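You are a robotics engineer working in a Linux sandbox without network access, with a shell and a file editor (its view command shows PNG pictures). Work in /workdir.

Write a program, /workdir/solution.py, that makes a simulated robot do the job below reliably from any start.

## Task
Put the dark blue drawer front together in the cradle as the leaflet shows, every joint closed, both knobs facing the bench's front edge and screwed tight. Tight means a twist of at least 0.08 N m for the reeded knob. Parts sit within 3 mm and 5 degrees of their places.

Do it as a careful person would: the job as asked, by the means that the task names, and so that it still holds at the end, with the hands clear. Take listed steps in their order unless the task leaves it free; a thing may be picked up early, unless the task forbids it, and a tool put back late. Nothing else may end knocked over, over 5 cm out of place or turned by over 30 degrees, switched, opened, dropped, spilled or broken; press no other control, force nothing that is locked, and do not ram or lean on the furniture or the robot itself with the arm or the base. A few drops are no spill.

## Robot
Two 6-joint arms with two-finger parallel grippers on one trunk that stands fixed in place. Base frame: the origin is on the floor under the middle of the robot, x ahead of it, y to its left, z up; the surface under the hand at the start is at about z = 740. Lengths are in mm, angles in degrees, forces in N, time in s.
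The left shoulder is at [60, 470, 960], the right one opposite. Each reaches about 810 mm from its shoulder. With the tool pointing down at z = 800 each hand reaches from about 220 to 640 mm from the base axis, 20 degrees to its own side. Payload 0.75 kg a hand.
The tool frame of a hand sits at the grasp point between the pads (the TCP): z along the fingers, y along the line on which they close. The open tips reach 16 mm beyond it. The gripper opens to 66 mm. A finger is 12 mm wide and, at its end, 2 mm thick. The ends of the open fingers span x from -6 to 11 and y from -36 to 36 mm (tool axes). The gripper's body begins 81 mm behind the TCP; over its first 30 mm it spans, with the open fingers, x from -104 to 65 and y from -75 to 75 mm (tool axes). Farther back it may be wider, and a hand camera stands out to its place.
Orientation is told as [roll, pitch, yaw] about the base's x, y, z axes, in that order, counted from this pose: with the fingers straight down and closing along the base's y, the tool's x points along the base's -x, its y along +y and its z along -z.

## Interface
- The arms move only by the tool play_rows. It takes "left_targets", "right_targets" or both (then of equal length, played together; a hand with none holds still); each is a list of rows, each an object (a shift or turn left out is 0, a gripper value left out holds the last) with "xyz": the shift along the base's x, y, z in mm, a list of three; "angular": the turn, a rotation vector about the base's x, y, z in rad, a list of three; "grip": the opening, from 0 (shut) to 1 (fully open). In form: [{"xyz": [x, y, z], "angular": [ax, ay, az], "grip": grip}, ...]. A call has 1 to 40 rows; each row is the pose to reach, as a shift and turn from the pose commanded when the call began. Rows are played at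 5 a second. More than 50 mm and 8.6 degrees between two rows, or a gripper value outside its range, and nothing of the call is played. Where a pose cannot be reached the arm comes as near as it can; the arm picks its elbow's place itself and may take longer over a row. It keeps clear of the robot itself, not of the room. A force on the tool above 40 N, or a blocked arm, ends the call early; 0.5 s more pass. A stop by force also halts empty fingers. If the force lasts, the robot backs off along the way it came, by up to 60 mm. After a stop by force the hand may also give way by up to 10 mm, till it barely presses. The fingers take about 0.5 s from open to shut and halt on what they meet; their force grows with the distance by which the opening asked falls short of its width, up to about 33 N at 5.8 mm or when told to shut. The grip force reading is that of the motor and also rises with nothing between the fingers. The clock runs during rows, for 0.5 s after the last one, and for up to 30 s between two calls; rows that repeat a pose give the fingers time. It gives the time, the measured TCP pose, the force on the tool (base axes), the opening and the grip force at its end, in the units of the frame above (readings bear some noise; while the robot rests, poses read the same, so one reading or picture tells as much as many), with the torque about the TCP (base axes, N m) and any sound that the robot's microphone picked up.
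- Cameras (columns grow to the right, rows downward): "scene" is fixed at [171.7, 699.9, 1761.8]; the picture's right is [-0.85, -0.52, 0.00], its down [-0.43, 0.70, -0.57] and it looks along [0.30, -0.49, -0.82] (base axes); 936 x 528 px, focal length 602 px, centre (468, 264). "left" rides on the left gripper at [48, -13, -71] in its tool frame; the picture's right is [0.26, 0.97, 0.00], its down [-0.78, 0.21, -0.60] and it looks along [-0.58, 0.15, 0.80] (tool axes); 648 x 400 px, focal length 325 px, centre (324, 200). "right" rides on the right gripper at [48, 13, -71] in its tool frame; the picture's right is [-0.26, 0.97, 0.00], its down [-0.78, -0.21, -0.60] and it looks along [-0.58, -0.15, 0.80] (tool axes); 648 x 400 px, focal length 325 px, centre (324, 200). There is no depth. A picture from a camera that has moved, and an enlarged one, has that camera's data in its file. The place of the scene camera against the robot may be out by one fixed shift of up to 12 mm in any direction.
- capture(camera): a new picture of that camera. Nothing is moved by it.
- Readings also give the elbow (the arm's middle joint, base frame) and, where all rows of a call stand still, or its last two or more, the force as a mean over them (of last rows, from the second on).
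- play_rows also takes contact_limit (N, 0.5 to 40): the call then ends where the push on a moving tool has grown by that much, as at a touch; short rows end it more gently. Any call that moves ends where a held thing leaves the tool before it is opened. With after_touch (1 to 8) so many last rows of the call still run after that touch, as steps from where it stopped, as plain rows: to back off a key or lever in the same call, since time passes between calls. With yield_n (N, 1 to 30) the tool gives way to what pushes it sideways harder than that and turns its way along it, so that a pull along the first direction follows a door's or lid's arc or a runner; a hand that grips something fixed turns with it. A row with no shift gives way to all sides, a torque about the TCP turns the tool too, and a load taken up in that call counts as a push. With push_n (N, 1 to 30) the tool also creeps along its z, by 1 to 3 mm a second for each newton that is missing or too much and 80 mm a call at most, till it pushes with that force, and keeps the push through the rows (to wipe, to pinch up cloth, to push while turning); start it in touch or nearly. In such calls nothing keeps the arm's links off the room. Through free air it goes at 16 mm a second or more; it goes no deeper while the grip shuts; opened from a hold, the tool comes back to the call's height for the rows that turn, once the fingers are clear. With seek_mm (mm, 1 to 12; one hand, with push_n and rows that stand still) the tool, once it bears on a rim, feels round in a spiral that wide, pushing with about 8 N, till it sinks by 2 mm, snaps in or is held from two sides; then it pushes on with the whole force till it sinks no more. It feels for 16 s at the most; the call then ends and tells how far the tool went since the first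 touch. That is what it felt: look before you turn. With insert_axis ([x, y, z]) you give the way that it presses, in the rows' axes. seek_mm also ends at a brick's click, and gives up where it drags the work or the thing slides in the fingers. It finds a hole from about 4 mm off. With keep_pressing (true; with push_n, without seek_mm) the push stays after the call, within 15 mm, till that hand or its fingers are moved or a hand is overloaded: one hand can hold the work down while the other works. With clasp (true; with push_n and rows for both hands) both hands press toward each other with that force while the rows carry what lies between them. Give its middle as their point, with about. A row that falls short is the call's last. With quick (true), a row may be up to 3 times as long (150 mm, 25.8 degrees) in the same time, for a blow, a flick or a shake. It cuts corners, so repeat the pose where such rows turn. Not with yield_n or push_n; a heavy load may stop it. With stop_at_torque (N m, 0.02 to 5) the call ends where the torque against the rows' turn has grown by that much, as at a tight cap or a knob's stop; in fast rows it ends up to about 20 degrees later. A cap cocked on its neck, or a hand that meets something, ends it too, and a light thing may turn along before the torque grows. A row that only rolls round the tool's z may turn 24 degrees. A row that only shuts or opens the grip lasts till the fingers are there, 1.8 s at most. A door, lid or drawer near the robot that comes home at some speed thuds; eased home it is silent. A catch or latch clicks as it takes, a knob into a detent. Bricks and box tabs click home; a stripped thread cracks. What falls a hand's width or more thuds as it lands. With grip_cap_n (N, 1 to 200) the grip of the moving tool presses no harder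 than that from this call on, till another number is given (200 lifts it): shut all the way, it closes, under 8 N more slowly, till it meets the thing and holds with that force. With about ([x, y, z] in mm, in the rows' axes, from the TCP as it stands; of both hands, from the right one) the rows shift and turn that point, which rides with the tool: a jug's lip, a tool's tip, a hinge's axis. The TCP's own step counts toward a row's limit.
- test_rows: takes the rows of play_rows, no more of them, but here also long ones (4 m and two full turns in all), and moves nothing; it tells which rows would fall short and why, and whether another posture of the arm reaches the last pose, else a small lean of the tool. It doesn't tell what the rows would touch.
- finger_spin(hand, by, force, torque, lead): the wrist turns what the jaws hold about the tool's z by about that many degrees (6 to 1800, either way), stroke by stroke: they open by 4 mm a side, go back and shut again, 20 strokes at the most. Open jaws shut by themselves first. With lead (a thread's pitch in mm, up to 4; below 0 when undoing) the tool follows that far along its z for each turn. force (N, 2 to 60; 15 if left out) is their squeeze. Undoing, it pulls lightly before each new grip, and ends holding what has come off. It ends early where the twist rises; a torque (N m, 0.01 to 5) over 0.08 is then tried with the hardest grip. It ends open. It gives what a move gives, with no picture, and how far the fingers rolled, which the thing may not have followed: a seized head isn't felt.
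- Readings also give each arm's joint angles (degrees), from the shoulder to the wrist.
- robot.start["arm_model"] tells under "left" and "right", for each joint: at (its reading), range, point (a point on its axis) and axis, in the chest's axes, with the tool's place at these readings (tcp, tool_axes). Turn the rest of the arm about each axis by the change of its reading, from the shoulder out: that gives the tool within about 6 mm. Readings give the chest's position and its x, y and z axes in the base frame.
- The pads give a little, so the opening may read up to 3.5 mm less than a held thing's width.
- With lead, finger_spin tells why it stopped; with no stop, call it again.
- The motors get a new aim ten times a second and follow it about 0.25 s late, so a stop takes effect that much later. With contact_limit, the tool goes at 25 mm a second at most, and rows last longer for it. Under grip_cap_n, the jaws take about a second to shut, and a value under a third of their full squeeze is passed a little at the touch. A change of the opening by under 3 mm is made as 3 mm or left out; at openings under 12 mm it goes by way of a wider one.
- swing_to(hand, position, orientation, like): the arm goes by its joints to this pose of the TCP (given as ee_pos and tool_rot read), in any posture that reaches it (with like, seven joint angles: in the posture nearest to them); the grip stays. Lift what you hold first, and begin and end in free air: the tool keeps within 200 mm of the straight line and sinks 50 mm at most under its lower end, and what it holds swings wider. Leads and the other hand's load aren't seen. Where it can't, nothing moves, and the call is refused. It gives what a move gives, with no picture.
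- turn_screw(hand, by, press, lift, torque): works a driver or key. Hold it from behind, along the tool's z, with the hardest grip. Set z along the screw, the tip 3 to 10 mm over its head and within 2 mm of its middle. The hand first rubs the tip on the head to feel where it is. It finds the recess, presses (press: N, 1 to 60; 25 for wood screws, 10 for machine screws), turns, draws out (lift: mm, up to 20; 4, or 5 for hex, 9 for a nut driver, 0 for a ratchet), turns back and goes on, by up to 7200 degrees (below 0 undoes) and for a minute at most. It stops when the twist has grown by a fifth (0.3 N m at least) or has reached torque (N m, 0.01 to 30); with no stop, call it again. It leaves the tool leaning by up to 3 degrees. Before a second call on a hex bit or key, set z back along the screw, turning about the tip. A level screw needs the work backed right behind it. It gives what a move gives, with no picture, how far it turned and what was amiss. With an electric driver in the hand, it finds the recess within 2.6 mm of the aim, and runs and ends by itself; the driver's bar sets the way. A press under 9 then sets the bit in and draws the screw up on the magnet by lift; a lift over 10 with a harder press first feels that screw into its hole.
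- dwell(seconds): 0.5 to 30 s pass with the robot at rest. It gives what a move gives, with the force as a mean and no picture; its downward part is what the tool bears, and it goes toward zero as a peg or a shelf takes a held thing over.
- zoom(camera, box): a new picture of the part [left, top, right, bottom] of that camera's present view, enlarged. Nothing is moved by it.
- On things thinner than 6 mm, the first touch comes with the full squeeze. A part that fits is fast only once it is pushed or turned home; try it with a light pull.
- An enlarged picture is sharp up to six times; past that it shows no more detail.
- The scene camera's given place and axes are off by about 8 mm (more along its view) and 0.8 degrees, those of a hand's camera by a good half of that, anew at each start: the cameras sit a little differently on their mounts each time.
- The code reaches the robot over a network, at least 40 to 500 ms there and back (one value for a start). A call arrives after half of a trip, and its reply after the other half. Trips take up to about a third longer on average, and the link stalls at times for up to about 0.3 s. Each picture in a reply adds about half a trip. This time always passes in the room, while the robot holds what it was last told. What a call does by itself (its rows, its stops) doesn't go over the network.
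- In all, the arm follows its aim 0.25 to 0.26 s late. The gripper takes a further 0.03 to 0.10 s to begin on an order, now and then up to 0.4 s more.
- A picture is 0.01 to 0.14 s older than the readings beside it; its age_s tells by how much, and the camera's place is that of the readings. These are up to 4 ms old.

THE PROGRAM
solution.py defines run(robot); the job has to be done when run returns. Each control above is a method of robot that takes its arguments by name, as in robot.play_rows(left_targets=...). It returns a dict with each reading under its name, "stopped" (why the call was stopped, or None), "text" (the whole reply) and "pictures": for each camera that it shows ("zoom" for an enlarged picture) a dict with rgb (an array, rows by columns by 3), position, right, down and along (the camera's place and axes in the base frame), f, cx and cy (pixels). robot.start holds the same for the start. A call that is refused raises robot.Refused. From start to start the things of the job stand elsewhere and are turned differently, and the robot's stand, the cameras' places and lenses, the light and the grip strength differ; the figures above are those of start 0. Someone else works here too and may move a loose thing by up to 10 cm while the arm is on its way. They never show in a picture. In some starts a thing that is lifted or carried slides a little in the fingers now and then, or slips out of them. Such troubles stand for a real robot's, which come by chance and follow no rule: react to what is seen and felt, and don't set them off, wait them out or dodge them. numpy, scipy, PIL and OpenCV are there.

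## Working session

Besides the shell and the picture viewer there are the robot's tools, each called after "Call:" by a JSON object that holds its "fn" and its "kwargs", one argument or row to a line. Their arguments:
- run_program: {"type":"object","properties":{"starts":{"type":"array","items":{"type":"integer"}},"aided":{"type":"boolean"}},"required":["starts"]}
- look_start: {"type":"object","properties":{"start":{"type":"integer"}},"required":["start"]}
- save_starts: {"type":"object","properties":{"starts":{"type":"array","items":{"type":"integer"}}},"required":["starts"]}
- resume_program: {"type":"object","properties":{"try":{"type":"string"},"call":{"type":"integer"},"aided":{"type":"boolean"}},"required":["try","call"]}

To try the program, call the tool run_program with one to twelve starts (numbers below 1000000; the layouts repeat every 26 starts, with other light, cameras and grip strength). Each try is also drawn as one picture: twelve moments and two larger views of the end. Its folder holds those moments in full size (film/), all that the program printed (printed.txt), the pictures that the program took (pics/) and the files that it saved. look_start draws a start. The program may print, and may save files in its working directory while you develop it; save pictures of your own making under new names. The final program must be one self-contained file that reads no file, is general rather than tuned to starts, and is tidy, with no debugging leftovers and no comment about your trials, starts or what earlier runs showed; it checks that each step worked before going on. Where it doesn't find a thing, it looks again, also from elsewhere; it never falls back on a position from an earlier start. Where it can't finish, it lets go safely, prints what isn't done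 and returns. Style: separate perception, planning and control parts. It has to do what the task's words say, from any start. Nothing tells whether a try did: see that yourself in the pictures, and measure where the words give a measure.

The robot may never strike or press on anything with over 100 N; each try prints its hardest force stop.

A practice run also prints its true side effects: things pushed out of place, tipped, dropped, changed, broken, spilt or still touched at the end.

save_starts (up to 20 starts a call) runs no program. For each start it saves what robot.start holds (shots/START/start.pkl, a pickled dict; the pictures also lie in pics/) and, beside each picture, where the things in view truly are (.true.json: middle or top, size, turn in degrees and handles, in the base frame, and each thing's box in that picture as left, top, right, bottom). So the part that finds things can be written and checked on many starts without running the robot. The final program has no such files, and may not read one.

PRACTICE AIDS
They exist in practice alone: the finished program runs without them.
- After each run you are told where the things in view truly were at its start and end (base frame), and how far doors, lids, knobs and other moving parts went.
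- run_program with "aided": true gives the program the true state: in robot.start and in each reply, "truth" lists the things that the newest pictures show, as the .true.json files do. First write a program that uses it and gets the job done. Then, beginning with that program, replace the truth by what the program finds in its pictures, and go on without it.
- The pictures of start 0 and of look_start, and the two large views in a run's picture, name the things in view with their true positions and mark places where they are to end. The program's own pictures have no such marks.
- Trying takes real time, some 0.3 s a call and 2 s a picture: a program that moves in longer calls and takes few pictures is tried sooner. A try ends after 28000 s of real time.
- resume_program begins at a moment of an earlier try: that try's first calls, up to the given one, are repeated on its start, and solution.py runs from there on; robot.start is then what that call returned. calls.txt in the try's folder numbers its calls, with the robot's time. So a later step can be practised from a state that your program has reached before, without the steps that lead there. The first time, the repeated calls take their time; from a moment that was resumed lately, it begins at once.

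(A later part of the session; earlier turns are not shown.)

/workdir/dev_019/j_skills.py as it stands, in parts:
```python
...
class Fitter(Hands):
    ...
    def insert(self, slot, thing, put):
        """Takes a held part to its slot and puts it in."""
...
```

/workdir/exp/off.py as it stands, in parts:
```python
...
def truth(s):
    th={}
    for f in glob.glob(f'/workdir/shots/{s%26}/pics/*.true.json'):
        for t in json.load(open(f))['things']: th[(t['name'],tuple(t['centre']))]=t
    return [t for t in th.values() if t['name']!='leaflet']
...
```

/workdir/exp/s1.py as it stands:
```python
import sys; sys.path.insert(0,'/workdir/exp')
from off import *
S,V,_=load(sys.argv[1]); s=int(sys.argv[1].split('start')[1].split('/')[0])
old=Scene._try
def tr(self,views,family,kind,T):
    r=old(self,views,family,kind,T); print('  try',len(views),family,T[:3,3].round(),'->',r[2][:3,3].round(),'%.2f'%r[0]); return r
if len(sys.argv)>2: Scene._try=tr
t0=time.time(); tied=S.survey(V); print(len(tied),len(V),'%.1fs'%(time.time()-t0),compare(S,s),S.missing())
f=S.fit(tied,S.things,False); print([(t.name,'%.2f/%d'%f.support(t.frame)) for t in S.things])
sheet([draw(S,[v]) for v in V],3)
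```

```bash
cd /workdir && python3 exp/s1.py runs/019_start13/survey0011.pkl && python3 exp/s1.py runs/019_start10/survey0011.pkl && python3 -c "
import sys; sys.path.insert(0,'exp')
from off import *
print([(t['name'],t['centre']) for t in truth(13)]); print([(t['name'],t['centre']) for t in truth(10)])"; diff -rq dev dev_019
```

```text
8 8 11.2s pa/pa[-16  20  15] up/mu[-8  1 -1] up/st[-8 -1 -1] up/st[-8  1  0] ra/ra[-10   1   0] cradle [ 463.1 -110.1] -0.1 kn/kn[-8  0  0] ra/ra[-10   0   1] pa/pa[-9  0 -3] kn/kn[-9  1  0] []
[('panel 10', '0.71/80'), ('upright 19', '1.00/113'), ('upright 26', '0.88/106'), ('upright 32', '0.96/134'), ('rail 42', '0.97/181'), ('cradle 46', '0.94/205'), ('knob 50', '0.96/46'), ('rail 55', '0.95/115'), ('panel 58', '0.95/63'), ('knob 62', '0.71/21')]
8 8 7.1s ra/ra[0 1 0] ra/ra[-1  1  1] pa/pa[ 13   5 -12] up/st[-4  4  0] up/st[-5  1  1] up/mu[-4  2  0] cradle [472.3  -7.1] 0.7 pa/pa[4 1 0] kn/kn[6 0 0] kn/kn[-6  4  1] []
[('rail 7', '1.00/252'), ('rail 14', '0.98/245'), ('panel 19', '1.00/20'), ('upright 28', '0.91/85'), ('upright 34', '0.91/135'), ('upright 39', '0.92/106'), ('cradle 43', '0.89/305'), ('panel 49', '1.00/83'), ('knob 53', '0.96/53'), ('knob 57', '0.84/31')]
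[('frame rail', [399.0, -107.0, 762.0]), ('frame rail', [315.0, -156.0, 750.0]), ('frame stile', [334.0, 197.0, 750.0]), ('frame muntin', [403.0, 238.0, 750.0]), ('frame stile', [515.0, 206.0, 750.0]), ('infill panel', [476.0, -563.0, 750.0]), ('infill panel', [572.0, -278.0, 756.0]), ('reeded knob', [472.0, 333.0, 754.0]), ('reeded knob', [446.0, -351.0, 754.0])]
[('frame rail', [398.0, 28.0, 762.0]), ('frame rail', [320.0, 26.0, 750.0]), ('frame stile', [312.0, 314.0, 750.0]), ('frame muntin', [398.0, 296.0, 750.0]), ('frame stile', [521.0, 289.0, 750.0]), ('infill panel', [365.0, -313.0, 764.0]), ('infill panel', [565.0, -81.0, 757.0]), ('reeded knob', [467.0, 447.0, 754.0]), ('reeded knob', [345.0, -447.0, 754.0])]
Files dev/d_belief.py and dev_019/d_belief.py differ
Files dev/f_scene.py and dev_019/f_scene.py differ
```

```bash
cd /workdir; ls; wc -l dev/*.py; cat dev/i_hands.py
```

```text
b.sh
br.sh
dev
dev_018
dev_019
exp
lg.sh
mont.py
pics
reg.sh
runs
shots
solution.py
start0
   266 dev/a_geom.py
   126 dev/b_parts.py
   180 dev/c_edges.py
   299 dev/d_belief.py
   146 dev/e_search.py
   417 dev/f_scene.py
   580 dev/g_plan.py
   147 dev/h_drive.py
   235 dev/i_hands.py
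   340 dev/j_skills.py
   189 dev/k_job.py
   174 dev/y_debug.py
     8 dev/z_run.py
  3107 total


# ======================================================================================
# Control: moving and looking
# ======================================================================================


class Setback(Exception):
    """Something didn't go as planned."""


class Lost(Setback):
    """A part isn't where it was taken to be."""

    def __init__(self, thing):
        super().__init__(f"the {thing.family} isn't where it should be")
        self.thing = thing


def joint_path(start, waypoints, stride):
    """Joint angles for rows that pass some waypoints, with about `stride` mm between them."""
    path = []
    for end in waypoints:
        count = int(np.linalg.norm((end - start) * Workspace.LEVERS) / stride) + 1
        path += [start + (end - start) * k / count for k in range(1, count + 1)] + [end]
        start = end
    return path


class Hands:
    """Moves the arms through the scene and keeps the scene up to date."""

    def __init__(self, robot):
        self.robot, self.arms, self.scene = robot, Arms(robot), Scene(robot.start)
        self.lenses = {camera: Picture(raw) for camera, raw in robot.start["pictures"].items()}
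        self.back = self.bare = self.steadying = None
        self.middle = np.mean([tool_reading(robot.start, hand)[1, 3] for hand in SIDE])
        self.sync()

    def sync(self):
        self.scene.read(self.arms.q, self.arms.opening)
        for hand, drive in self.arms.drives.items():
            drive.load = self.scene.load(hand)

    def arm(self, hand):
        """The arm as it truly stands."""
        scene, thing = self.scene, self.scene.held(hand)
        tool, values = scene.tools[hand], scene.belief.values
        cargo = (thing.kind, values[thing.name]) if thing else ()
        return Arm(hand, tool.q + tool.slack(values, tool.torques), values[hand][10:], scene.opening[hand], *cargo)

    def space(self):
        things = {thing: self.scene.pose(thing) for thing in self.scene.things if not thing.holder}
        back = np.full(len(Workspace.YS), 520.0) if self.back is None else self.back
        return Workspace(things, [self.arm(hand) for hand in SIDE], back, self.middle)

    def grips(self, hand):
        """Whether the fingers' opening bears out that the hand holds something."""
        thing = self.scene.held(hand)
        return bool(thing) and self.scene.opening[hand] > max(thing.grasp.width - 5, 1.2)

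    # Moves

    def follow(self, paths, opening=None, **options):
        """Plays paths of joint readings; a stop is a setback."""
        stopped = self.arms.follow(paths, dict.fromkeys(paths, opening), **options)
        self.sync()
        for hand in paths:
            if self.scene.held(hand) and not self.grips(hand):
                raise Lost(self.scene.held(hand))
        if stopped:
            raise Setback(f"the arm was stopped: {stopped}")

    def travel(self, goal, opening=None):
        """Takes an arm through free air to a posture, with the other one out of its way."""
        if not goal:
            raise Setback("a pose is out of reach")
        hand = goal.hand
        for clear_way in (False, True):
            arm, space = self.arm(hand), self.space()
            arm = arm.holding(max(arm.opening, opening or 0), arm.kind, arm.hold)
            spare = np.minimum(space.with_arms().clearance(arm.at(goal.q)), IN_TRANSIT)
            route = space.route(arm, goal.q) if clear_way or (space.clearance(arm.at(goal.q)) >= spare).all() else None
            if route:
                slack = arm.q - self.arms.q[hand]
                return self.follow({hand: [q - slack for q in joint_path(arm.q, route, 38 if arm.kind else 50)]}, opening)
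            if clear_way or self.scene.held(other(hand)) or self.steadying == other(hand):
                break
            self.park(other(hand))
        raise Setback(f"there is no way for the {hand} arm")

    def park(self, hand):
        arm = self.arm(hand)
        goal = arm.reaching(pose(TOOL_DOWN, (300, shoulder(hand)[1], 1030)))
        if np.abs(goal.q - arm.q).max() < 3 * DEG:
            return
        route = self.space().route(arm, goal.q)
        if not route:
            raise Setback(f"the {hand} arm can't get clear")
        self.follow({hand: [q - arm.q + self.arms.q[hand] for q in joint_path(arm.q, route, 50)]})

    def line(self, hand, tools, stride):
        """Joint readings along straight lines through some tool poses."""
        path, start = [], self.scene.tool(hand)
        for end in tools:
            distance, angle = gap(start, end)
            count = int(max(distance, 200 * angle) / stride) + 1
            path += [self.scene.readings_for(hand, blend(start, end, k / count)) for k in range(1, count + 1)]
            start = end
        if any(q is None for q in path):
            raise Setback(f"the {hand} arm can't reach")
        return path

    def glide(self, hand, *tools, stride=12, **options):
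        self.follow({hand: self.line(hand, tools, stride)}, **options)

    def settle(self, hand, tool, points, tolerance, way=np.zeros(3)):
        """Brings the tool to a pose, till some points (in tool axes) are within the tolerance; along `way`, thrice that."""
        for attempt in range(5):
            misses = apply(self.scene.tool(hand), points) - apply(tool, points)
            miss = np.linalg.norm(misses - np.outer(misses @ way, way) * 2 / 3, axis=1).max()
            if miss < tolerance * (1 + 0.2 * attempt):
                return
            self.glide(hand, tool)

    def press(self, hand, tool, force, stride=6):
        """Goes toward a pose in touch with something, and presses there with a force."""
        path = self.line(hand, [tool], stride)
        lead = self.arms.drives[hand].lead(path[-1], force, tool[:3, 3])
        self.follow({hand: path + [path[-1] + lead]}, free=False)

    def ease(self, hand):
        """Takes the push off the arm where it stands."""
        self.arms.drives[hand].q = self.arms.q[hand]
        self.follow({hand: [self.arms.q[hand]]}, free=False)

    def grip(self, hand, opening):
        self.arms.play({hand: [self.arms.drives[hand].aim] * 2}, {hand: opening}, grip_cap_n=HARDEST_GRIP)
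        self.sync()

    # Looks

    def view(self, camera, focus=None, lasting=False):
        """A new view; it is enlarged to the points in focus if they are small in it."""
        if focus is not None:
            lens = self.lenses[camera]
            pixels, depth = lens.pixels(self.scene.belief.pose(self.scene.camera(camera)), focus)
            size = lens.size * max((np.ptp(pixels, axis=0) + 90 * lens.f / abs(depth.mean())) / lens.size).clip(0.2, 1)
            corner = np.clip((pixels.min(0) + pixels.max(0) - size) / 2, 0, lens.size - size)
            if size[0] < 0.75 * lens.size[0]:
                raw = self.robot.zoom(camera=camera, box=np.r_[corner, corner + size].astype(int).tolist())
                return self.scene.view(camera, raw["pictures"]["zoom"], True, lasting)
        return self.scene.view(camera, self.robot.capture(camera=camera)["pictures"][camera], False, lasting)

    def expect(self, views, thing):
        """Takes in some views, which must show a thing about where it is taken to be."""
        if self.scene.track(views, [thing]):
            raise Lost(thing)

    def hidden_share(self, arm, eye, points):
        """The share of some points that a camera on this arm, in another posture, wouldn't see."""
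        scene = self.scene
        tools = {**scene.tools, arm.hand: ToolFrame(arm.hand, arm.hand + " play",
                                                    arm.q - self.arm(arm.hand).q + self.arms.q[arm.hand], 0)}
        placed = [(scene.belief.pose(frame), shape) for frame, shape in scene.bodies() + scene.robot_bodies(tools)]
        depth = first_hits(eye, points - eye, placed)[0]
        camera = arm.tool @ scene.belief.values[arm.hand + " camera"]
        lens = self.lenses[arm.hand]
        pixels, ahead = lens.pixels(camera, points)
        return np.mean((depth < 1 - 6 / np.linalg.norm(points - eye, axis=1)) | ~lens.shows(pixels, 10) | (ahead < 0))

    def viewpoint(self, hand, points, avoid=(), **wishes):
        space = self.space()
        return viewpoint(space.with_arms(*space.arms, *avoid), self.arm(hand), self.scene.belief.values[hand + " camera"],
                         points, lambda arm, eye: self.hidden_share(arm, eye, points), **wishes)

    def survey(self):
        """Looks over the whole bench with all three cameras, till everything is found."""
        scene, views = self.scene, []
        for attempt, stops in enumerate((((330, 470), (330, 300), (330, 150)), ((280, 220), (400, 400)),
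                                         ((420, 170), (280, 520)))):
            for x, y in stops:
                tools = {hand: pose(rot_z(0.3 * attempt * s) @ rot_y(12 * DEG) @ TOOL_DOWN, (x, self.middle - s * y, 1030))
                         for hand, s in SIDE.items()}
                goals = {hand: goal for hand, tool in tools.items() if (goal := self.arm(hand).reaching(tool))}
                if scene.things:
                    for goal in goals.values():
                        self.travel(goal, None if scene.held(goal.hand) else FULL_OPENING)
                else:
                    self.follow({hand: joint_path(self.arms.q[hand], [goal.q], 50) for hand, goal in goals.items()})
                views += [self.view(camera, lasting=True) for camera in ["scene"] * (y != 300) + list(SIDE)]
            tied = scene.survey(views)
            if not scene.missing():
                break
        for view, thing in itertools.product(tied, scene.loose("rail") + scene.loose("upright")):
            if not thing.identified:
                scene.read_grooves(view, thing)
        bench = scene.bench_map(tied)
        self.bare = bench.bare(apply(scene.pose(t), t.kind.probes) for t in scene.loose() if t.kind is not PANEL)
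        scene.forget_views()
        if scene.missing():
            raise Setback("not found: " + ", ".join(scene.missing()))
        if self.back is None:
            self.middle = scene.pose(scene.cradle)[1, 3]
            self.back = free_depth(self.space().things, bench.leaflet(self.middle))

    def is_bare(self, points):
        """Whether the bench under some points was seen to be empty."""
        cells = BenchMap.cells(points)
        return bool((cells >= 0).all() and (cells < self.bare.shape).all() and self.bare[cells[:, 0], cells[:, 1]].all()
                    and points[:, 0].min() > BENCH_FRONT + 5)

    def identify(self):
        """Looks at the narrow faces of rails and uprights till it is known which is which and where the grooves are."""
        scene, tried = self.scene, []
        while unseen := scene.identify():
            def order(face):
                return tried.count(face), (scene.pose(face[0])[:3, :3] @ scene.narrow_face(*face)[0]) @ (1, 0, -2)

            thing, side = face = min(unseen, key=order)
            if tried.count(face) > 1:
                raise Setback(f"the groove of the {thing.family} can't be made out")
            tried.append(face)
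            T, (normal, points) = scene.pose(thing), scene.narrow_face(thing, side)
            points = apply(T, points[::16, 3:12:2].reshape(-1, 3))
            hands = sorted((hand for hand in SIDE if not scene.held(hand)), key=lambda hand: SIDE[hand] * T[1, 3])
            goal = next(filter(None, (self.viewpoint(hand, points, facing=unit(T[:3, :3] @ normal + 0.5 * EZ))
                                      for hand in hands)), None)
            if goal:
                self.travel(goal, FULL_OPENING)
                view = self.view(goal.hand)
                self.expect([view], thing)
                for part in scene.loose("rail") + scene.loose("upright"):
                    if not part.identified:
                        scene.read_grooves(view, part)
```

```bash
cd /workdir; cat dev/j_skills.py
```

```text
# ======================================================================================
# Control: taking, passing on and fitting parts
# ======================================================================================


class Fitter(Hands):
    """The skills of the job. Each checks its outcome and raises a Setback if that is wrong."""

    PADS = np.array([(0, 0, 12), (0, 0, -12), (0, 12, 0)], float)
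    KNOB_CLEAR, LIGHT_GRIP, STEADYING_PUSH = 39.0, 8, 12.0
    SNUG_TWIST, LASTING_TWIST, TIGHT_TWIST = 0.1, 0.17, 0.27

    def find(self, cameras, thing, focus=None):
        """Measures where a thing is, from the cameras named; those but the first are enlarged to the focus."""
        self.expect([self.view(camera, focus if k else None) for k, camera in enumerate(cameras)], thing)

    def grasp_of(self, thing):
        return thing.grasp.measured(self.scene.belief.values[thing.name])

    def close_on(self, hand, thing, grasp, cameras):
        """From the end of the grasp's way in: goes in by sight and shuts the fingers."""
        scene = self.scene
        self.find(cameras, thing)
        self.glide(hand, grasp.approach(scene.pose(thing))[1])
        self.find(cameras, thing)
        try:
            tool = grasp.approach(scene.pose(thing))[0]
            self.glide(hand, tool, stride=7)
            self.settle(hand, tool, self.PADS, 1.3)
            self.grip(hand, 0)
            if not grasp.width - 4.2 < scene.opening[hand] < grasp.width + 2.5:
                raise Lost(thing)
        except Setback:
            self.open_and_leave(hand, grasp, scene.pose(thing))
            raise

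    def open_and_leave(self, hand, grasp, T):
        self.grip(hand, grasp.opening)
        tools = grasp.approach(T)
        start = self.scene.tool(hand)
        self.glide(hand, *(shifted(start, tool[:3, 3] - tools[0][:3, 3]) for tool in tools[1:]), stride=8)

    def pick(self, thing, option):
        hand, grasp = option.arm.hand, option.grasp
        self.travel(option.arm, grasp.opening)
        self.close_on(hand, thing, grasp, [hand])
        self.scene.hold(hand, thing, grasp)
        self.sync()
        self.glide(hand, shifted(self.scene.tool(hand), 45 * EZ), stride=9)
        self.find([hand], thing)

    def pass_on(self, thing, meeting):
        """Hands a part to the other hand."""
        scene, giver, taker, grasp = self.scene, thing.holder, other(thing.holder), meeting.grasp
        self.travel(meeting.arm)
        self.find([giver], thing)
        self.travel(self.arm(taker).reaching(grasp.approach(scene.pose(thing))[2], 6 * DEG), grasp.opening)
        self.close_on(taker, thing, grasp, [taker, giver])
        given, T = self.grasp_of(thing), scene.pose(thing)
        scene.hold(taker, thing, grasp)
        self.open_and_leave(giver, given, T)
        self.find([taker, giver], thing)

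    def lay_down(self, thing, option):
        scene, hand = self.scene, thing.holder
        self.travel(self.arm(hand).reaching(shifted(option.pose @ option.grasp.tool, 45 * EZ), 6 * DEG))
        for height in (8, 0):
            scene.track([self.view(hand)], [thing])
            self.glide(hand, shifted(option.pose @ self.grasp_of(thing).tool, (height - 1) * EZ), stride=8, free=height > 0)
        self.ease(hand)
        grasp = self.grasp_of(thing)
        scene.let_go(thing)
        self.open_and_leave(hand, grasp, scene.pose(thing))
        self.find([hand], thing)

    # Fitting a part into its slot

    def aim(self, slot, thing, lift, nudge=0.0, roll=0.0):
        """The tool's pose with the held part so far from home, shifted by the nudge and turned round the way in."""
        T = slot.socket(self.scene.pose) @ shifted(slot.raised(lift), nudge) @ pose(rot_x(roll))
        return T @ self.grasp_of(thing).tool

    def offsets(self, slot, thing, nudge=0.0):
        """How far the part's leading points are from home: along the way in, and aside from it; and its turn."""
        T, points = inverse(slot.socket(self.scene.pose)) @ self.scene.pose(thing), slot.leading_points()
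        ways = apply(T, points) - apply(slot.offset, points) - nudge
        lifts = -ways @ slot.way
        return lifts, np.linalg.norm(ways + lifts[:, None] * slot.way, axis=1), gap(T, slot.offset)[1]

    def joint_points(self, slot, lift):
        """Points that show the part's leading end and what it goes into."""
        base = self.scene.pose(slot.base.thing)
        return np.vstack([apply(base @ slot.raised(lift + more), slot.leading_points()) for more in (0, 10)])

    def watch(self, hand, slot, grasp):
        """Puts the free hand's camera where it sees the joint; returns the cameras to look with."""
        arm, base, points = self.arm(hand), self.scene.pose(slot.base.thing), self.joint_points(slot, slot.depth + 6)
        tools = [base @ slot.raised(lift) @ grasp.tool for lift in (0, slot.depth / 2, slot.depth)]
        tools += grasp.approach(base @ slot.offset)[1:]
        tools += [base @ slot.offset @ pose(rot_x(roll)) @ grasp.tool for roll in slot.rolls]
        avoid = [there for tool in tools if (there := arm.reaching(tool, np.pi))]
        sight = unit(points.mean(0) - (tools[2] @ self.scene.belief.values[hand + " camera"])[:3, 3])
        goal = self.viewpoint(other(hand), points, avoid, across=EX if len(slot.guides) == 3 else sight)
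        if not goal:
            self.park(other(hand))
            return [hand, "scene"]
        self.travel(goal, FULL_OPENING)
        return [hand, other(hand)]

    def line_up(self, slot, thing, entry, nudge, cameras):
        """Brings the part's leading end, by sight, just short of an entry."""
        for attempt in range(6):
            points = apply(self.scene.belief.values[thing.name], slot.leading_points())
            self.settle(thing.holder, self.aim(slot, thing, entry + 3.5, nudge), points, 0.7, slot.way)
            self.find(cameras, thing, self.joint_points(slot, entry))
            lifts, aside, angle = self.offsets(slot, thing, nudge)
            if aside.max() < 0.9 + 0.2 * attempt and angle < (1.5 + 0.3 * attempt) * DEG and lifts.max() < entry + 7:
                return

    def push(self, slot, thing, lift, nudge, force):
        """Moves the part on to so far from home, and presses there with a force."""
        way = self.scene.pose(slot.base.thing)[:3, :3] @ slot.way
        self.press(thing.holder, self.aim(slot, thing, lift, nudge), force * way)
        return self.offsets(slot, thing)[0]

    def step_in(self, slot, thing, entry, nudge):
        """Takes the part gently a little past an entry."""
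        if self.push(slot, thing, entry - 4.5, nudge, 0).max() > entry - 2.5:
            self.push(slot, thing, entry - 4.5, nudge, 3)

    def push_home(self, slot, thing, force):
        """Pushes the part to its stop, harder where it sticks, and presses it there with a force."""
        lift, extra = self.offsets(slot, thing)[0].mean(), 0
        while extra < 15:
            target = max(lift - 16, slot.stop)
            before, lift = lift, self.push(slot, thing, target, 0, extra + force * (target == 0)).mean()
            if lift < slot.stop + 2:
                break
            extra += 5 * (before - lift < 2)

    def draw_back(self, slot, thing, lift):
        """Draws a held part straight back till it is so far from home."""
        way = self.scene.pose(slot.base.thing)[:3, :3] @ slot.way * (self.offsets(slot, thing)[0].min() - lift)
        self.glide(thing.holder, shifted(self.scene.tool(thing.holder), way), stride=8)

    def enter(self, slot, thing, cameras):
        """Takes a held part as far into its slot as it goes without being turned, and looks after each step."""
        nudges, pushes, entry = {entry: slot.nudges(entry) for entry in slot.entries}, 0, slot.depth
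        while True:
            self.scene.sway()
            self.find(cameras, thing, self.joint_points(slot, entry))
            lift = self.offsets(slot, thing)[0].max()
            entry = max((entry for entry in slot.entries if lift > entry - 1.8), default=0)
            if pushes and lift < slot.stop + 2 + 0.6 * pushes:
                return
            if pushes == 3 or entry and not nudges[entry]:
                raise Setback(f"the {slot.title} won't go in")
            if entry:
                nudge = nudges[entry].pop(0)
                self.line_up(slot, thing, entry, nudge, cameras)
                self.step_in(slot, thing, entry, nudge)
            else:
                pushes += 1
                self.push_home(slot, thing, 5 * pushes)

    def stand_up(self, slot, thing, cameras):
        """Brings a rail that is home and still held, and the front with it, to where it belongs in the cradle."""
        scene, hand = self.scene, thing.holder
        self.ease(hand)
        for _ in range(3):
            home = slot.nominal(scene.pose(scene.cradle))
            if abs(apply(inverse(home), scene.pose(thing)[:3, 3])[0]) < 0.8:
                break
            self.settle(hand, home @ self.grasp_of(thing).tool, self.PADS, 0.6, EZ)
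            scene.sway()
            self.find(cameras, thing)

    def fit(self, slot, thing, cameras):
        """Brings a part that is held before or in its slot home, and lets go of it."""
        scene, hand = self.scene, thing.holder
        try:
            self.enter(slot, thing, cameras)
            if slot.kind is KNOB:
                self.glide(hand, *(self.aim(slot, thing, slot.stop, roll=roll) for roll in slot.rolls), stride=25, free=False)
            elif slot.kind is RAIL:
                self.stand_up(slot, thing, cameras)
        except Setback:
            if self.grips(hand):
                self.draw_back(slot, thing, slot.depth + 14)
                raise
            if self.offsets(slot, thing)[0].mean() > min(slot.entries) - 4:
                raise
        grasp, T = self.grasp_of(thing), scene.pose(thing)
        scene.seat(thing, slot.base.thing, inverse(scene.pose(slot.base.thing)) @ slot.socket(scene.pose) @ slot.raised(slot.stop))
        slot.thing = thing
        self.ease(hand)
        self.open_and_leave(hand, grasp, T)
        scene.sway()
        self.find(cameras, thing)
        if slot.kind is not KNOB:
            self.check_home(slot)

    def check_home(self, slot):
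        lifts, aside, angle = self.offsets(slot, slot.thing)
        if lifts.mean() > 2.5 or lifts.max() > 4 or aside.max() > 4 or angle > 4 * DEG:
            raise Setback(f"the {slot.title} isn't home")
        self.scene.belief.observe(slot.thing.frame, slot.base.thing.frame, slot.offset, spread((0.3, 1.5, 0.7), (2.5, 0.6, 0.5)))
        slot.fast = True

    def insert(self, slot, thing, put):
        """Takes a held part to its slot and puts it in."""
        hand = thing.holder
        self.scene.turn(thing, inverse(put.turn))
        self.travel(put.arm)
        self.find([hand], thing)
        self.glide(hand, self.aim(slot, thing, slot.depth + 12))
        self.fit(slot, thing, self.watch(hand, slot, self.grasp_of(thing)))

    def reseat(self, slot):
        """Takes hold of a part that doesn't sit right in its slot, and brings it home."""
        thing = slot.thing
        option = Planner(self.space(), thing, slot).regrasp(self.scene.pose(thing))
        if not option:
            raise Setback(f"the {slot.title} is out of reach")
        hand = option.arm.hand
        self.travel(option.arm, option.grasp.opening)
        cameras = self.watch(hand, slot, option.grasp)
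        self.close_on(hand, thing, option.grasp, cameras)
        self.scene.hold(hand, thing, option.grasp)
        slot.thing = None
        self.sync()
        self.fit(slot, thing, cameras)

    # Screwing a knob tight

    def centre_on(self, hand, slot):
        """Measures a knob on its stud and puts the open fingers round it; returns how far it is from home."""
        scene, knob = self.scene, slot.thing
        self.grip(hand, self.KNOB_CLEAR)
        scene.sway()
        scene.belief.loosen(knob.name, spread((0, 0.7, 0.7), (1, 0.3, 0.3)))
        self.find([hand], knob)
        axes = axes_from(scene.pose(slot.base.thing)[:3, 0], scene.tool(hand)[:3, 1])
        self.settle(hand, pose(axes, apply(scene.pose(knob), -KNOB_GRIP * EX)), self.PADS, 0.9)
        return self.offsets(slot, knob)[0].mean()

    def twist(self, hand, moves, squeeze):
        torque = self.arms.twist(hand, moves, squeeze)
        self.sync()
        return torque

    def run_down(self, hand, start, end):
        """Turns a knob by a few light strokes while the hand stays centred; returns their number, and if it got stiff."""
        centre = self.scene.tool(hand)[:3, 3]
        for count in range(1, 6):
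            torque = self.twist(hand, [(self.KNOB_CLEAR, start), (0, end)], self.LIGHT_GRIP)
            stiff = torque > self.SNUG_TWIST or self.scene.opening[hand] < 20
            if stiff or np.linalg.norm(self.scene.tool(hand)[:3, 3] - centre) > 2.5:
                break
        return count, stiff

    def pull_tight(self, hand, start):
        """Turns a knob on by small steps with the hardest grip; True once it bears a twist that shows it tight."""
        torques = []
        self.twist(hand, [(self.KNOB_CLEAR, start)], HARDEST_GRIP)
        for angle in np.arange(1, 10) * 1.1 * DEG:
            torques.append(self.twist(hand, [(0, start + SIDE[hand] * angle)], HARDEST_GRIP))
            if min(torques[-2:]) > self.SNUG_TWIST and len(torques) > 1 and torques[-1] > self.TIGHT_TWIST:
                return True
        return np.mean(torques[-5:]) > self.LASTING_TWIST

    def screw(self, hand, slot):
        """Screws the knob that the hand is at down its stud and tight."""
        strokes, stiff = 0, False
        while strokes < 45:
            lift = self.centre_on(hand, slot)
            start, end = self.space().stroke(self.arm(hand))
            if lift < 2.5 and (stiff or lift < 0.6 or strokes > 20) and self.pull_tight(hand, start):
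                slot.fast = True
                return
            if lift > THREAD - 0.3:
                self.grip(hand, 0)
                self.glide(hand, self.scene.tool(hand) @ pose(None, (lift - THREAD + 2) * EZ), free=False)
            count, stiff = self.run_down(hand, start, end)
            strokes += count
        raise Setback(f"the {slot.title} doesn't get tight")

    def steady(self, option, rail, cameras):
        """Takes hold of the top rail, stands the front upright and holds it down."""
        scene, hand = self.scene, option.arm.hand
        self.travel(option.arm, option.grasp.opening)
        scene.sway()
        self.close_on(hand, rail.thing, option.grasp, cameras)
        self.steadying = hand
        target = tool = rail.nominal(scene.pose(scene.cradle)) @ option.grasp.tool
        self.settle(hand, tool, self.PADS, 0.8, EZ)
        for _ in range(3):
            self.press(hand, target, -self.STEADYING_PUSH * EZ)
            miss = (scene.tool(hand) - tool)[:3, 3] * (1, 1, 0)
            if np.linalg.norm(miss) < 1.2:
                break
            target = shifted(target, -miss)
        scene.sway()

    def release(self, option, rail):
        """Takes the steadying hand off the top rail, and leaves the front upright."""
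        hand, home = option.arm.hand, rail.nominal(self.scene.pose(self.scene.cradle))
        self.steadying = None
        try:
            self.ease(hand)
            self.settle(hand, home @ option.grasp.tool, self.PADS, 0.8, EZ)
        finally:
            self.open_and_leave(hand, option.grasp, home)
        self.scene.sway()

    def tighten(self, slot, rail):
        """Screws a knob tight that sits on its stud, while the other hand steadies the front if it can."""
        scene, knob = self.scene, slot.thing
        turner, holder = screwing(self.space(), slot, rail.thing, scene.pose(scene.cradle))
        if not turner:
            raise Setback(f"the {slot.title} is out of reach")
        hand = turner.arm.hand
        self.travel(turner.arm, self.KNOB_CLEAR)
        try:
            if holder:
                self.steady(holder, rail, [other(hand), hand])
                if np.abs(self.arm(hand).q - turner.arm.q).max() > 5 * DEG:
                    self.travel(turner.arm, self.KNOB_CLEAR)
            self.find([hand], knob)
            self.glide(hand, turner.grasp.approach(scene.pose(slot.base.thing) @ slot.raised(THREAD))[1])
            try:
                self.screw(hand, slot)
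            finally:
                T = scene.pose(knob)
                self.open_and_leave(hand, turner.grasp.measured(inverse(scene.tool(hand)) @ T), T)
        finally:
            if self.steadying:
                self.release(holder, rail)
```

```bash
cd /workdir; cat dev/k_job.py dev/h_drive.py
```

```text
# ======================================================================================
# Control: the job
# ======================================================================================


class Job(Fitter):
    """Follows the leaflet's steps."""

    PIECES_OF_WORK, SETBACKS, CORRECTIONS = 70, 16, 5

    def __init__(self, robot):
        super().__init__(robot)
        self.steps = assembly()
        self.slots, self.top = [slot for step in self.steps[1:] for slot in step], self.steps[-2][0]
        self.failures, self.corrections, self.stale, self.faults, self.moved = 0, 0, False, [], set()
        for hand in SIDE:
            self.scene.place_camera(hand, self.scene.view(hand, robot.start["pictures"][hand]))

    def take_stock(self):
        """Finds every thing's place, and which way round it lies."""
        if self.stale or self.scene.missing():
            self.stale = False
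            self.survey()
        self.identify()

    def strike_out(self):
        """Opens the slots again whose parts are gone from them."""
        self.steps[0][0].thing = self.scene.cradle
        for slot in self.slots:
            if slot.thing not in self.scene.things:
                slot.thing, slot.fast = None, False

    def move_aside(self, thing, slot=None):
        """Lays a held part down where it can be taken for a slot, or else where it is out of the way."""
        space, cradle = self.space(), self.scene.pose(self.scene.cradle)
        if not slot:
            space = built(space, [slot for slot in self.slots if slot.kind is not KNOB], cradle)
        option = Planner(space, thing, slot).resting_place(thing.holder, self.grasp_of(thing), self.is_bare)
        if not option:
            raise Setback(f"there is no room to lay the {thing.family} down")
        self.moved.add(thing)
        self.lay_down(thing, option)

    def clear_away(self, things):
        """Moves the first of some loose parts that can be taken out of the way; False if none can."""
        for thing in things:
            option = Planner(self.space(), thing).best_pick(self.scene.pose(thing))
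            if option:
                self.pick(thing, option)
                self.move_aside(thing)
                return True
        return False

    def fill(self, slots):
        """Fills one of some slots, unless a part first has to be moved away that they would shut in."""
        scene, space, kind = self.scene, self.space(), slots[0].kind
        trapped = [thing for thing in scene.loose()
                   if thing not in self.moved and shut_in(space, thing, slots, scene.pose(scene.cradle))]
        parts = [thing for thing in trapped if thing.kind is kind][:1]
        stuck = [thing for thing in trapped if thing not in parts]
        if self.clear_away(stuck):
            return
        parts = parts or [thing for thing in scene.loose() if thing.kind is kind]
        options = [Option(option.cost, option.arm, option.grasp, slot=slot, thing=thing)
                   for slot, thing in itertools.product(slots, parts)
                   if (option := Planner(space, thing, slot).best_pick(scene.pose(thing)))]
        choice = cheapest(options)
        if stuck or not choice:
            if self.clear_away(part for thing in stuck or parts for part in obstacles(space, thing)):
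                return
        if not choice:
            raise Setback(f"no part for the {slots[0].title} can be taken")
        self.pick(choice.thing, choice)
        self.deliver(choice.thing, sorted(slots, key=lambda slot: slot is not choice.slot))

    def deliver(self, thing, slots):
        """Puts a held part into one of some slots, if need be by the other hand, or else lays it down."""
        slots = [slot for slot in slots if slot.kind is thing.kind and not slot.thing]
        for _ in range(2):
            planners = [Planner(self.space(), thing, slot) for slot in slots]
            for planner in planners:
                put = planner.put(thing.holder, self.grasp_of(thing), 4 * DEG)
                if put:
                    return self.insert(planner.slot, thing, put)
            meeting = next(filter(None, (planner.handover(thing.holder, self.grasp_of(thing)) for planner in planners)), None)
            if not meeting:
                break
            self.pass_on(thing, meeting)
        self.move_aside(thing, *slots[:1])

    def next_slots(self):
        """The slots of the first step that aren't done."""
        return next(filter(None, ([slot for slot in step if not slot.fast] for step in self.steps[1:])), [])

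    def inspect(self):
        """Looks at the whole front from both ends; returns the slots whose joints gape or whose parts are out of place."""
        scene, slots = self.scene, [slot for slot in self.slots if slot.thing]
        cradle = scene.pose(scene.cradle)
        for hand, s in SIDE.items():
            points = apply(cradle, list(itertools.product([-12], (-60 * s, -180 * s), (35, 120, 200))))
            goal = self.viewpoint(hand, points, facing=unit((-1, -1.2 * s, 0.7)), nearest=220)
            self.travel(goal, FULL_OPENING) if goal else self.park(hand)
        scene.sway()
        for slot in slots:
            scene.belief.loosen(slot.thing.name, spread(0.4, 0.6))
        self.expect([self.view(hand) for hand in SIDE], self.top.thing)
        cradle, faults = scene.pose(scene.cradle), []
        for slot in slots:
            distance, angle = gap(scene.pose(slot.thing), slot.nominal(cradle))
            gaping = slot.kind is RAIL and self.offsets(slot, slot.thing)[0].max() > 2
            if gaping or angle > 4 * DEG or distance > (6 if self.next_slots() else 2 if slot.kind is RAIL else 2.7):
                faults.append(slot)
        return faults

    def advance(self):
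        """Does the next piece of work; returns whether there is none left."""
        self.strike_out()
        for hand in SIDE:
            if self.scene.held(hand):
                self.deliver(self.scene.held(hand), self.next_slots() if self.failures < 3 else [])
                return False
        slots = self.next_slots()
        slack = next((slot for slot in slots if slot.thing), None)
        if self.stale or self.scene.missing() or self.scene.identify():
            self.take_stock()
        elif self.faults is None and self.top.fast:
            self.faults = self.inspect()
            if self.faults and self.corrections < self.CORRECTIONS:
                self.corrections += 1
                self.top.fast, self.faults = False, None
        elif slack and slack.kind is KNOB:
            self.faults = None
            self.tighten(slack, self.top)
        elif slack:
            self.reseat(slack)
        elif slots:
            self.fill(slots)
        else:
            return True
        return False

    def recover(self, trouble):
        """Forgets what has turned out to be wrong; after two failures in a row, all is looked over again."""
        print(f"Setback: {trouble}")
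        self.failures += 1
        self.stale = self.failures > 1
        for hand in SIDE:
            if self.scene.held(hand) and not self.grips(hand):
                self.scene.remove(self.scene.held(hand))
        if isinstance(trouble, Lost) and trouble.thing in self.scene.loose():
            self.scene.remove(trouble.thing)
        self.sync()

    def attempt(self, work):
        """Does some work and returns its result, or None after a setback."""
        try:
            return work()
        except (Setback, self.robot.Refused, np.linalg.LinAlgError) as trouble:
            self.recover(trouble)
            return None

    def carry_out(self):
        setbacks = 0
        for _ in range(self.PIECES_OF_WORK):
            finished = self.attempt(self.advance)
            if finished is None:
                setbacks += 1
            else:
                self.failures = 0
            if finished or setbacks == self.SETBACKS:
                break
        for thing in filter(None, map(self.scene.held, SIDE)):
            self.attempt(lambda: self.move_aside(thing))
        for hand in 2 * list(SIDE):
            self.attempt(lambda: self.park(hand))

    def report(self):
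        undone = [slot.title for slot in self.slots if not slot.fast or slot in (self.faults or [])]
        if undone:
            return "Not done: " + ", ".join(undone)
        return "The drawer front is done." if self.faults is not None else "Not done: the last check"


def run(robot):
    job = Job(robot)
    job.carry_out()
    print(job.report())


# ======================================================================================
# Control: driving the soft arms
# ======================================================================================


class Drive:
    """Turns wanted joint readings into commands. It learns the arm's sag and friction as it goes.

    Rows count from a commanded pose that the robot doesn't tell, so that is estimated too.
    """

    STIFFNESS = np.array([43, 265, 227, 10.4, 37, 10.4])
    SMALLEST_MOVE = np.array([0.03, 0.03, 0.04, 0.1, 0.08, 0.12]) * DEG

    def __init__(self, hand, q):
        self.hand, self.q, self.load = hand, q, (0.0, np.zeros(3))
        self.sag = np.array([0.23, 0.07, 0.75, 0.4]) * DEG
        self.friction = np.array([0.19, 1.0, 0.45, 0.18, 0.27, 0.21]) * DEG
        self.cov = np.diag(np.r_[np.zeros(6), np.array([0.05, 0.04, 0.4, 0.4]) * DEG, 0.15 * self.friction] ** 2)
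        self.forget_aim(q)

    def forget_aim(self, q):
        """Takes the command to be the one that would leave the arm at q."""
        self.q, self.way = q, np.zeros(6)
        self.aim = self.command(q, self.way)
        self.cov[:6, :] = self.cov[:, :6] = 0
        self.cov[:6, :6] = np.diag(np.r_[np.full(3, 2 * DEG), np.full(3, 12)] ** 2)
        self.learn(q)

    def droop(self, q):
        posture = Posture(self.hand, q)
        own = posture.weight_torques()
        return np.r_[0, self.sag, 0] * own + (posture.weight_torques(*self.load) - own) / self.STIFFNESS

    def command(self, q, way):
        return Posture(self.hand, q - self.droop(q) + self.friction * way).tool

    def commands(self, path):
        """The poses to command for a path of joint readings, pushing each joint the way it has to go."""
        poses, rest, way = [], self.q, np.zeros(6)
        for q in path:
            moves = np.abs(q - rest) > self.SMALLEST_MOVE
            way, rest = np.where(moves, np.sign(q - rest), way), np.where(moves, q, rest)
            poses.append(self.command(q, way))
        self.way = way
        return poses

    def lead(self, q, force, point):
        """How far beyond q the joints must be sent to press with a force (N) at a point."""
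        return Posture(self.hand, q).twists().T @ np.r_[cross(point, force), force] / 1000 / self.STIFFNESS

    def learn(self, q):
        """Takes in where the joints came to rest in free air."""
        aimed = joint_angles(self.hand, self.aim)
        travel, self.q = np.abs(q - self.q).max(), q
        if aimed is None:
            return
        self.cov[:6, :6] += np.diag(np.r_[np.full(3, 0.1 * DEG), np.full(3, 0.3)] ** 2) * (1 + 6 * min(travel, 0.5))
        posture = Posture(self.hand, aimed)
        errors = twists(posture.tool)
        errors[3:, 3:] = np.eye(3)
        rates = np.c_[np.linalg.lstsq(posture.twists(), errors, rcond=1e-6)[0],
                      np.diag(posture.weight_torques())[:, 1:5], -np.diag(self.way)]
        noise = np.where(self.way != 0, 0.06 * DEG, 0.7 * self.friction)
        gain = self.cov @ rates.T @ np.linalg.inv(rates @ self.cov @ rates.T + np.diag(noise ** 2))
        step = gain @ (q - aimed - self.droop(q) + self.friction * self.way)
        self.cov = self.cov - gain @ rates @ self.cov
        self.aim = pose(self.aim[:3, :3] @ rotation(step[:3]), self.aim[:3, 3] + step[3:6])
        self.sag, self.friction = self.sag + step[6:10], np.maximum(self.friction + step[10:], 0.05 * DEG)


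class Arms:
    """The robot's two arms: plays paths of joint readings and keeps the latest readings."""

    ROW_SHIFT, ROW_TURN, ROW_ROLL, ROWS = 49.0, 8.4 * DEG, 23 * DEG, 40

    def __init__(self, robot):
        self.robot = robot
        self.take(robot.start)
        self.drives = {hand: Drive(hand, self.q[hand]) for hand in SIDE}

    def take(self, reply):
        self.reply = reply
        self.q = {hand: joint_angles(hand, tool_reading(reply, hand)) for hand in SIDE}
        for hand, q in self.q.items():
            if q is None:
                self.q[hand] = np.delete(reply[hand + "_joint angles"], 2) * DEG
        self.opening = {hand: reply[hand + "_grip_width"] for hand in SIDE}
        return reply

    def follow(self, paths, openings=None, free=True, **options):
        """Plays a path for each hand named; returns why it was stopped, or None."""
        stopped = self.play({hand: self.drives[hand].commands(path) for hand, path in paths.items()},
                            openings, **options)
        if free and not stopped:
            for hand in paths:
                self.drives[hand].learn(self.q[hand])
        return stopped

    def play(self, commands, openings=None, **options):
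        """Commands a list of poses for each hand named, in rows that are short enough."""
        count = max(map(len, commands.values()))
        steps = [{hand: self.drives[hand].aim for hand in commands}]
        for k in range(count):
            last, step = steps[-1], {hand: poses[min(k, len(poses) - 1)] for hand, poses in commands.items()}
            size = max(np.max(np.divide(gap(last[hand], step[hand]), (self.ROW_SHIFT, self.ROW_TURN)))
                       for hand in step)
            pieces = int(size) + 1
            steps += [{hand: blend(last[hand], step[hand], n / pieces) for hand in step}
                      for n in range(1, pieces + 1)]
        for first in range(1, len(steps), self.ROWS):
            chunk = steps[first:first + self.ROWS]
            rows = {hand + "_targets": [self._row(hand, step[hand], (openings or {}).get(hand)) for step in chunk]
                    for hand in commands}
            stopped = self.take(self.robot.play_rows(**rows, **options))["stopped"]
            for hand in commands:
                self.drives[hand].aim = chunk[-1][hand]
                if stopped:
                    self.drives[hand].forget_aim(self.q[hand])
            if stopped:
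                return stopped
        return None

    def twist(self, hand, moves, squeeze):
        """Makes some moves, each an opening and then an angle of the last joint; returns the torque at the end."""
        drive, rows, rolled = self.drives[hand], [], 0.0
        start = joint_angles(hand, drive.aim)[5]
        for opening, angle in moves:
            goal = SIDE[hand] * (angle - start)
            rows += [{"angular": (roll * drive.aim[:3, 2]).tolist(), "grip": opening / FULL_OPENING}
                     for roll in np.linspace(rolled, goal, int(abs(goal - rolled) / self.ROW_ROLL) + 2)]
            rolled = goal
        reply = self.take(self.robot.play_rows(**{hand + "_targets": rows}, grip_cap_n=squeeze))
        drive.aim, drive.q = drive.aim @ pose(rot_z(rolled)), self.q[hand]
        if reply["stopped"]:
            drive.forget_aim(self.q[hand])
        return -np.dot(reply[hand + "_wrist_torque"], tool_reading(reply, hand)[:3, 2])

    def _row(self, hand, target, opening):
        aim = self.drives[hand].aim
        row = {"xyz": (target[:3, 3] - aim[:3, 3]).tolist(),
               "angular": rotation_vector(target[:3, :3] @ aim[:3, :3].T).tolist()}
        if opening is not None:
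            row["grip"] = float(np.clip(opening / FULL_OPENING, 0, 1))
        return row
```

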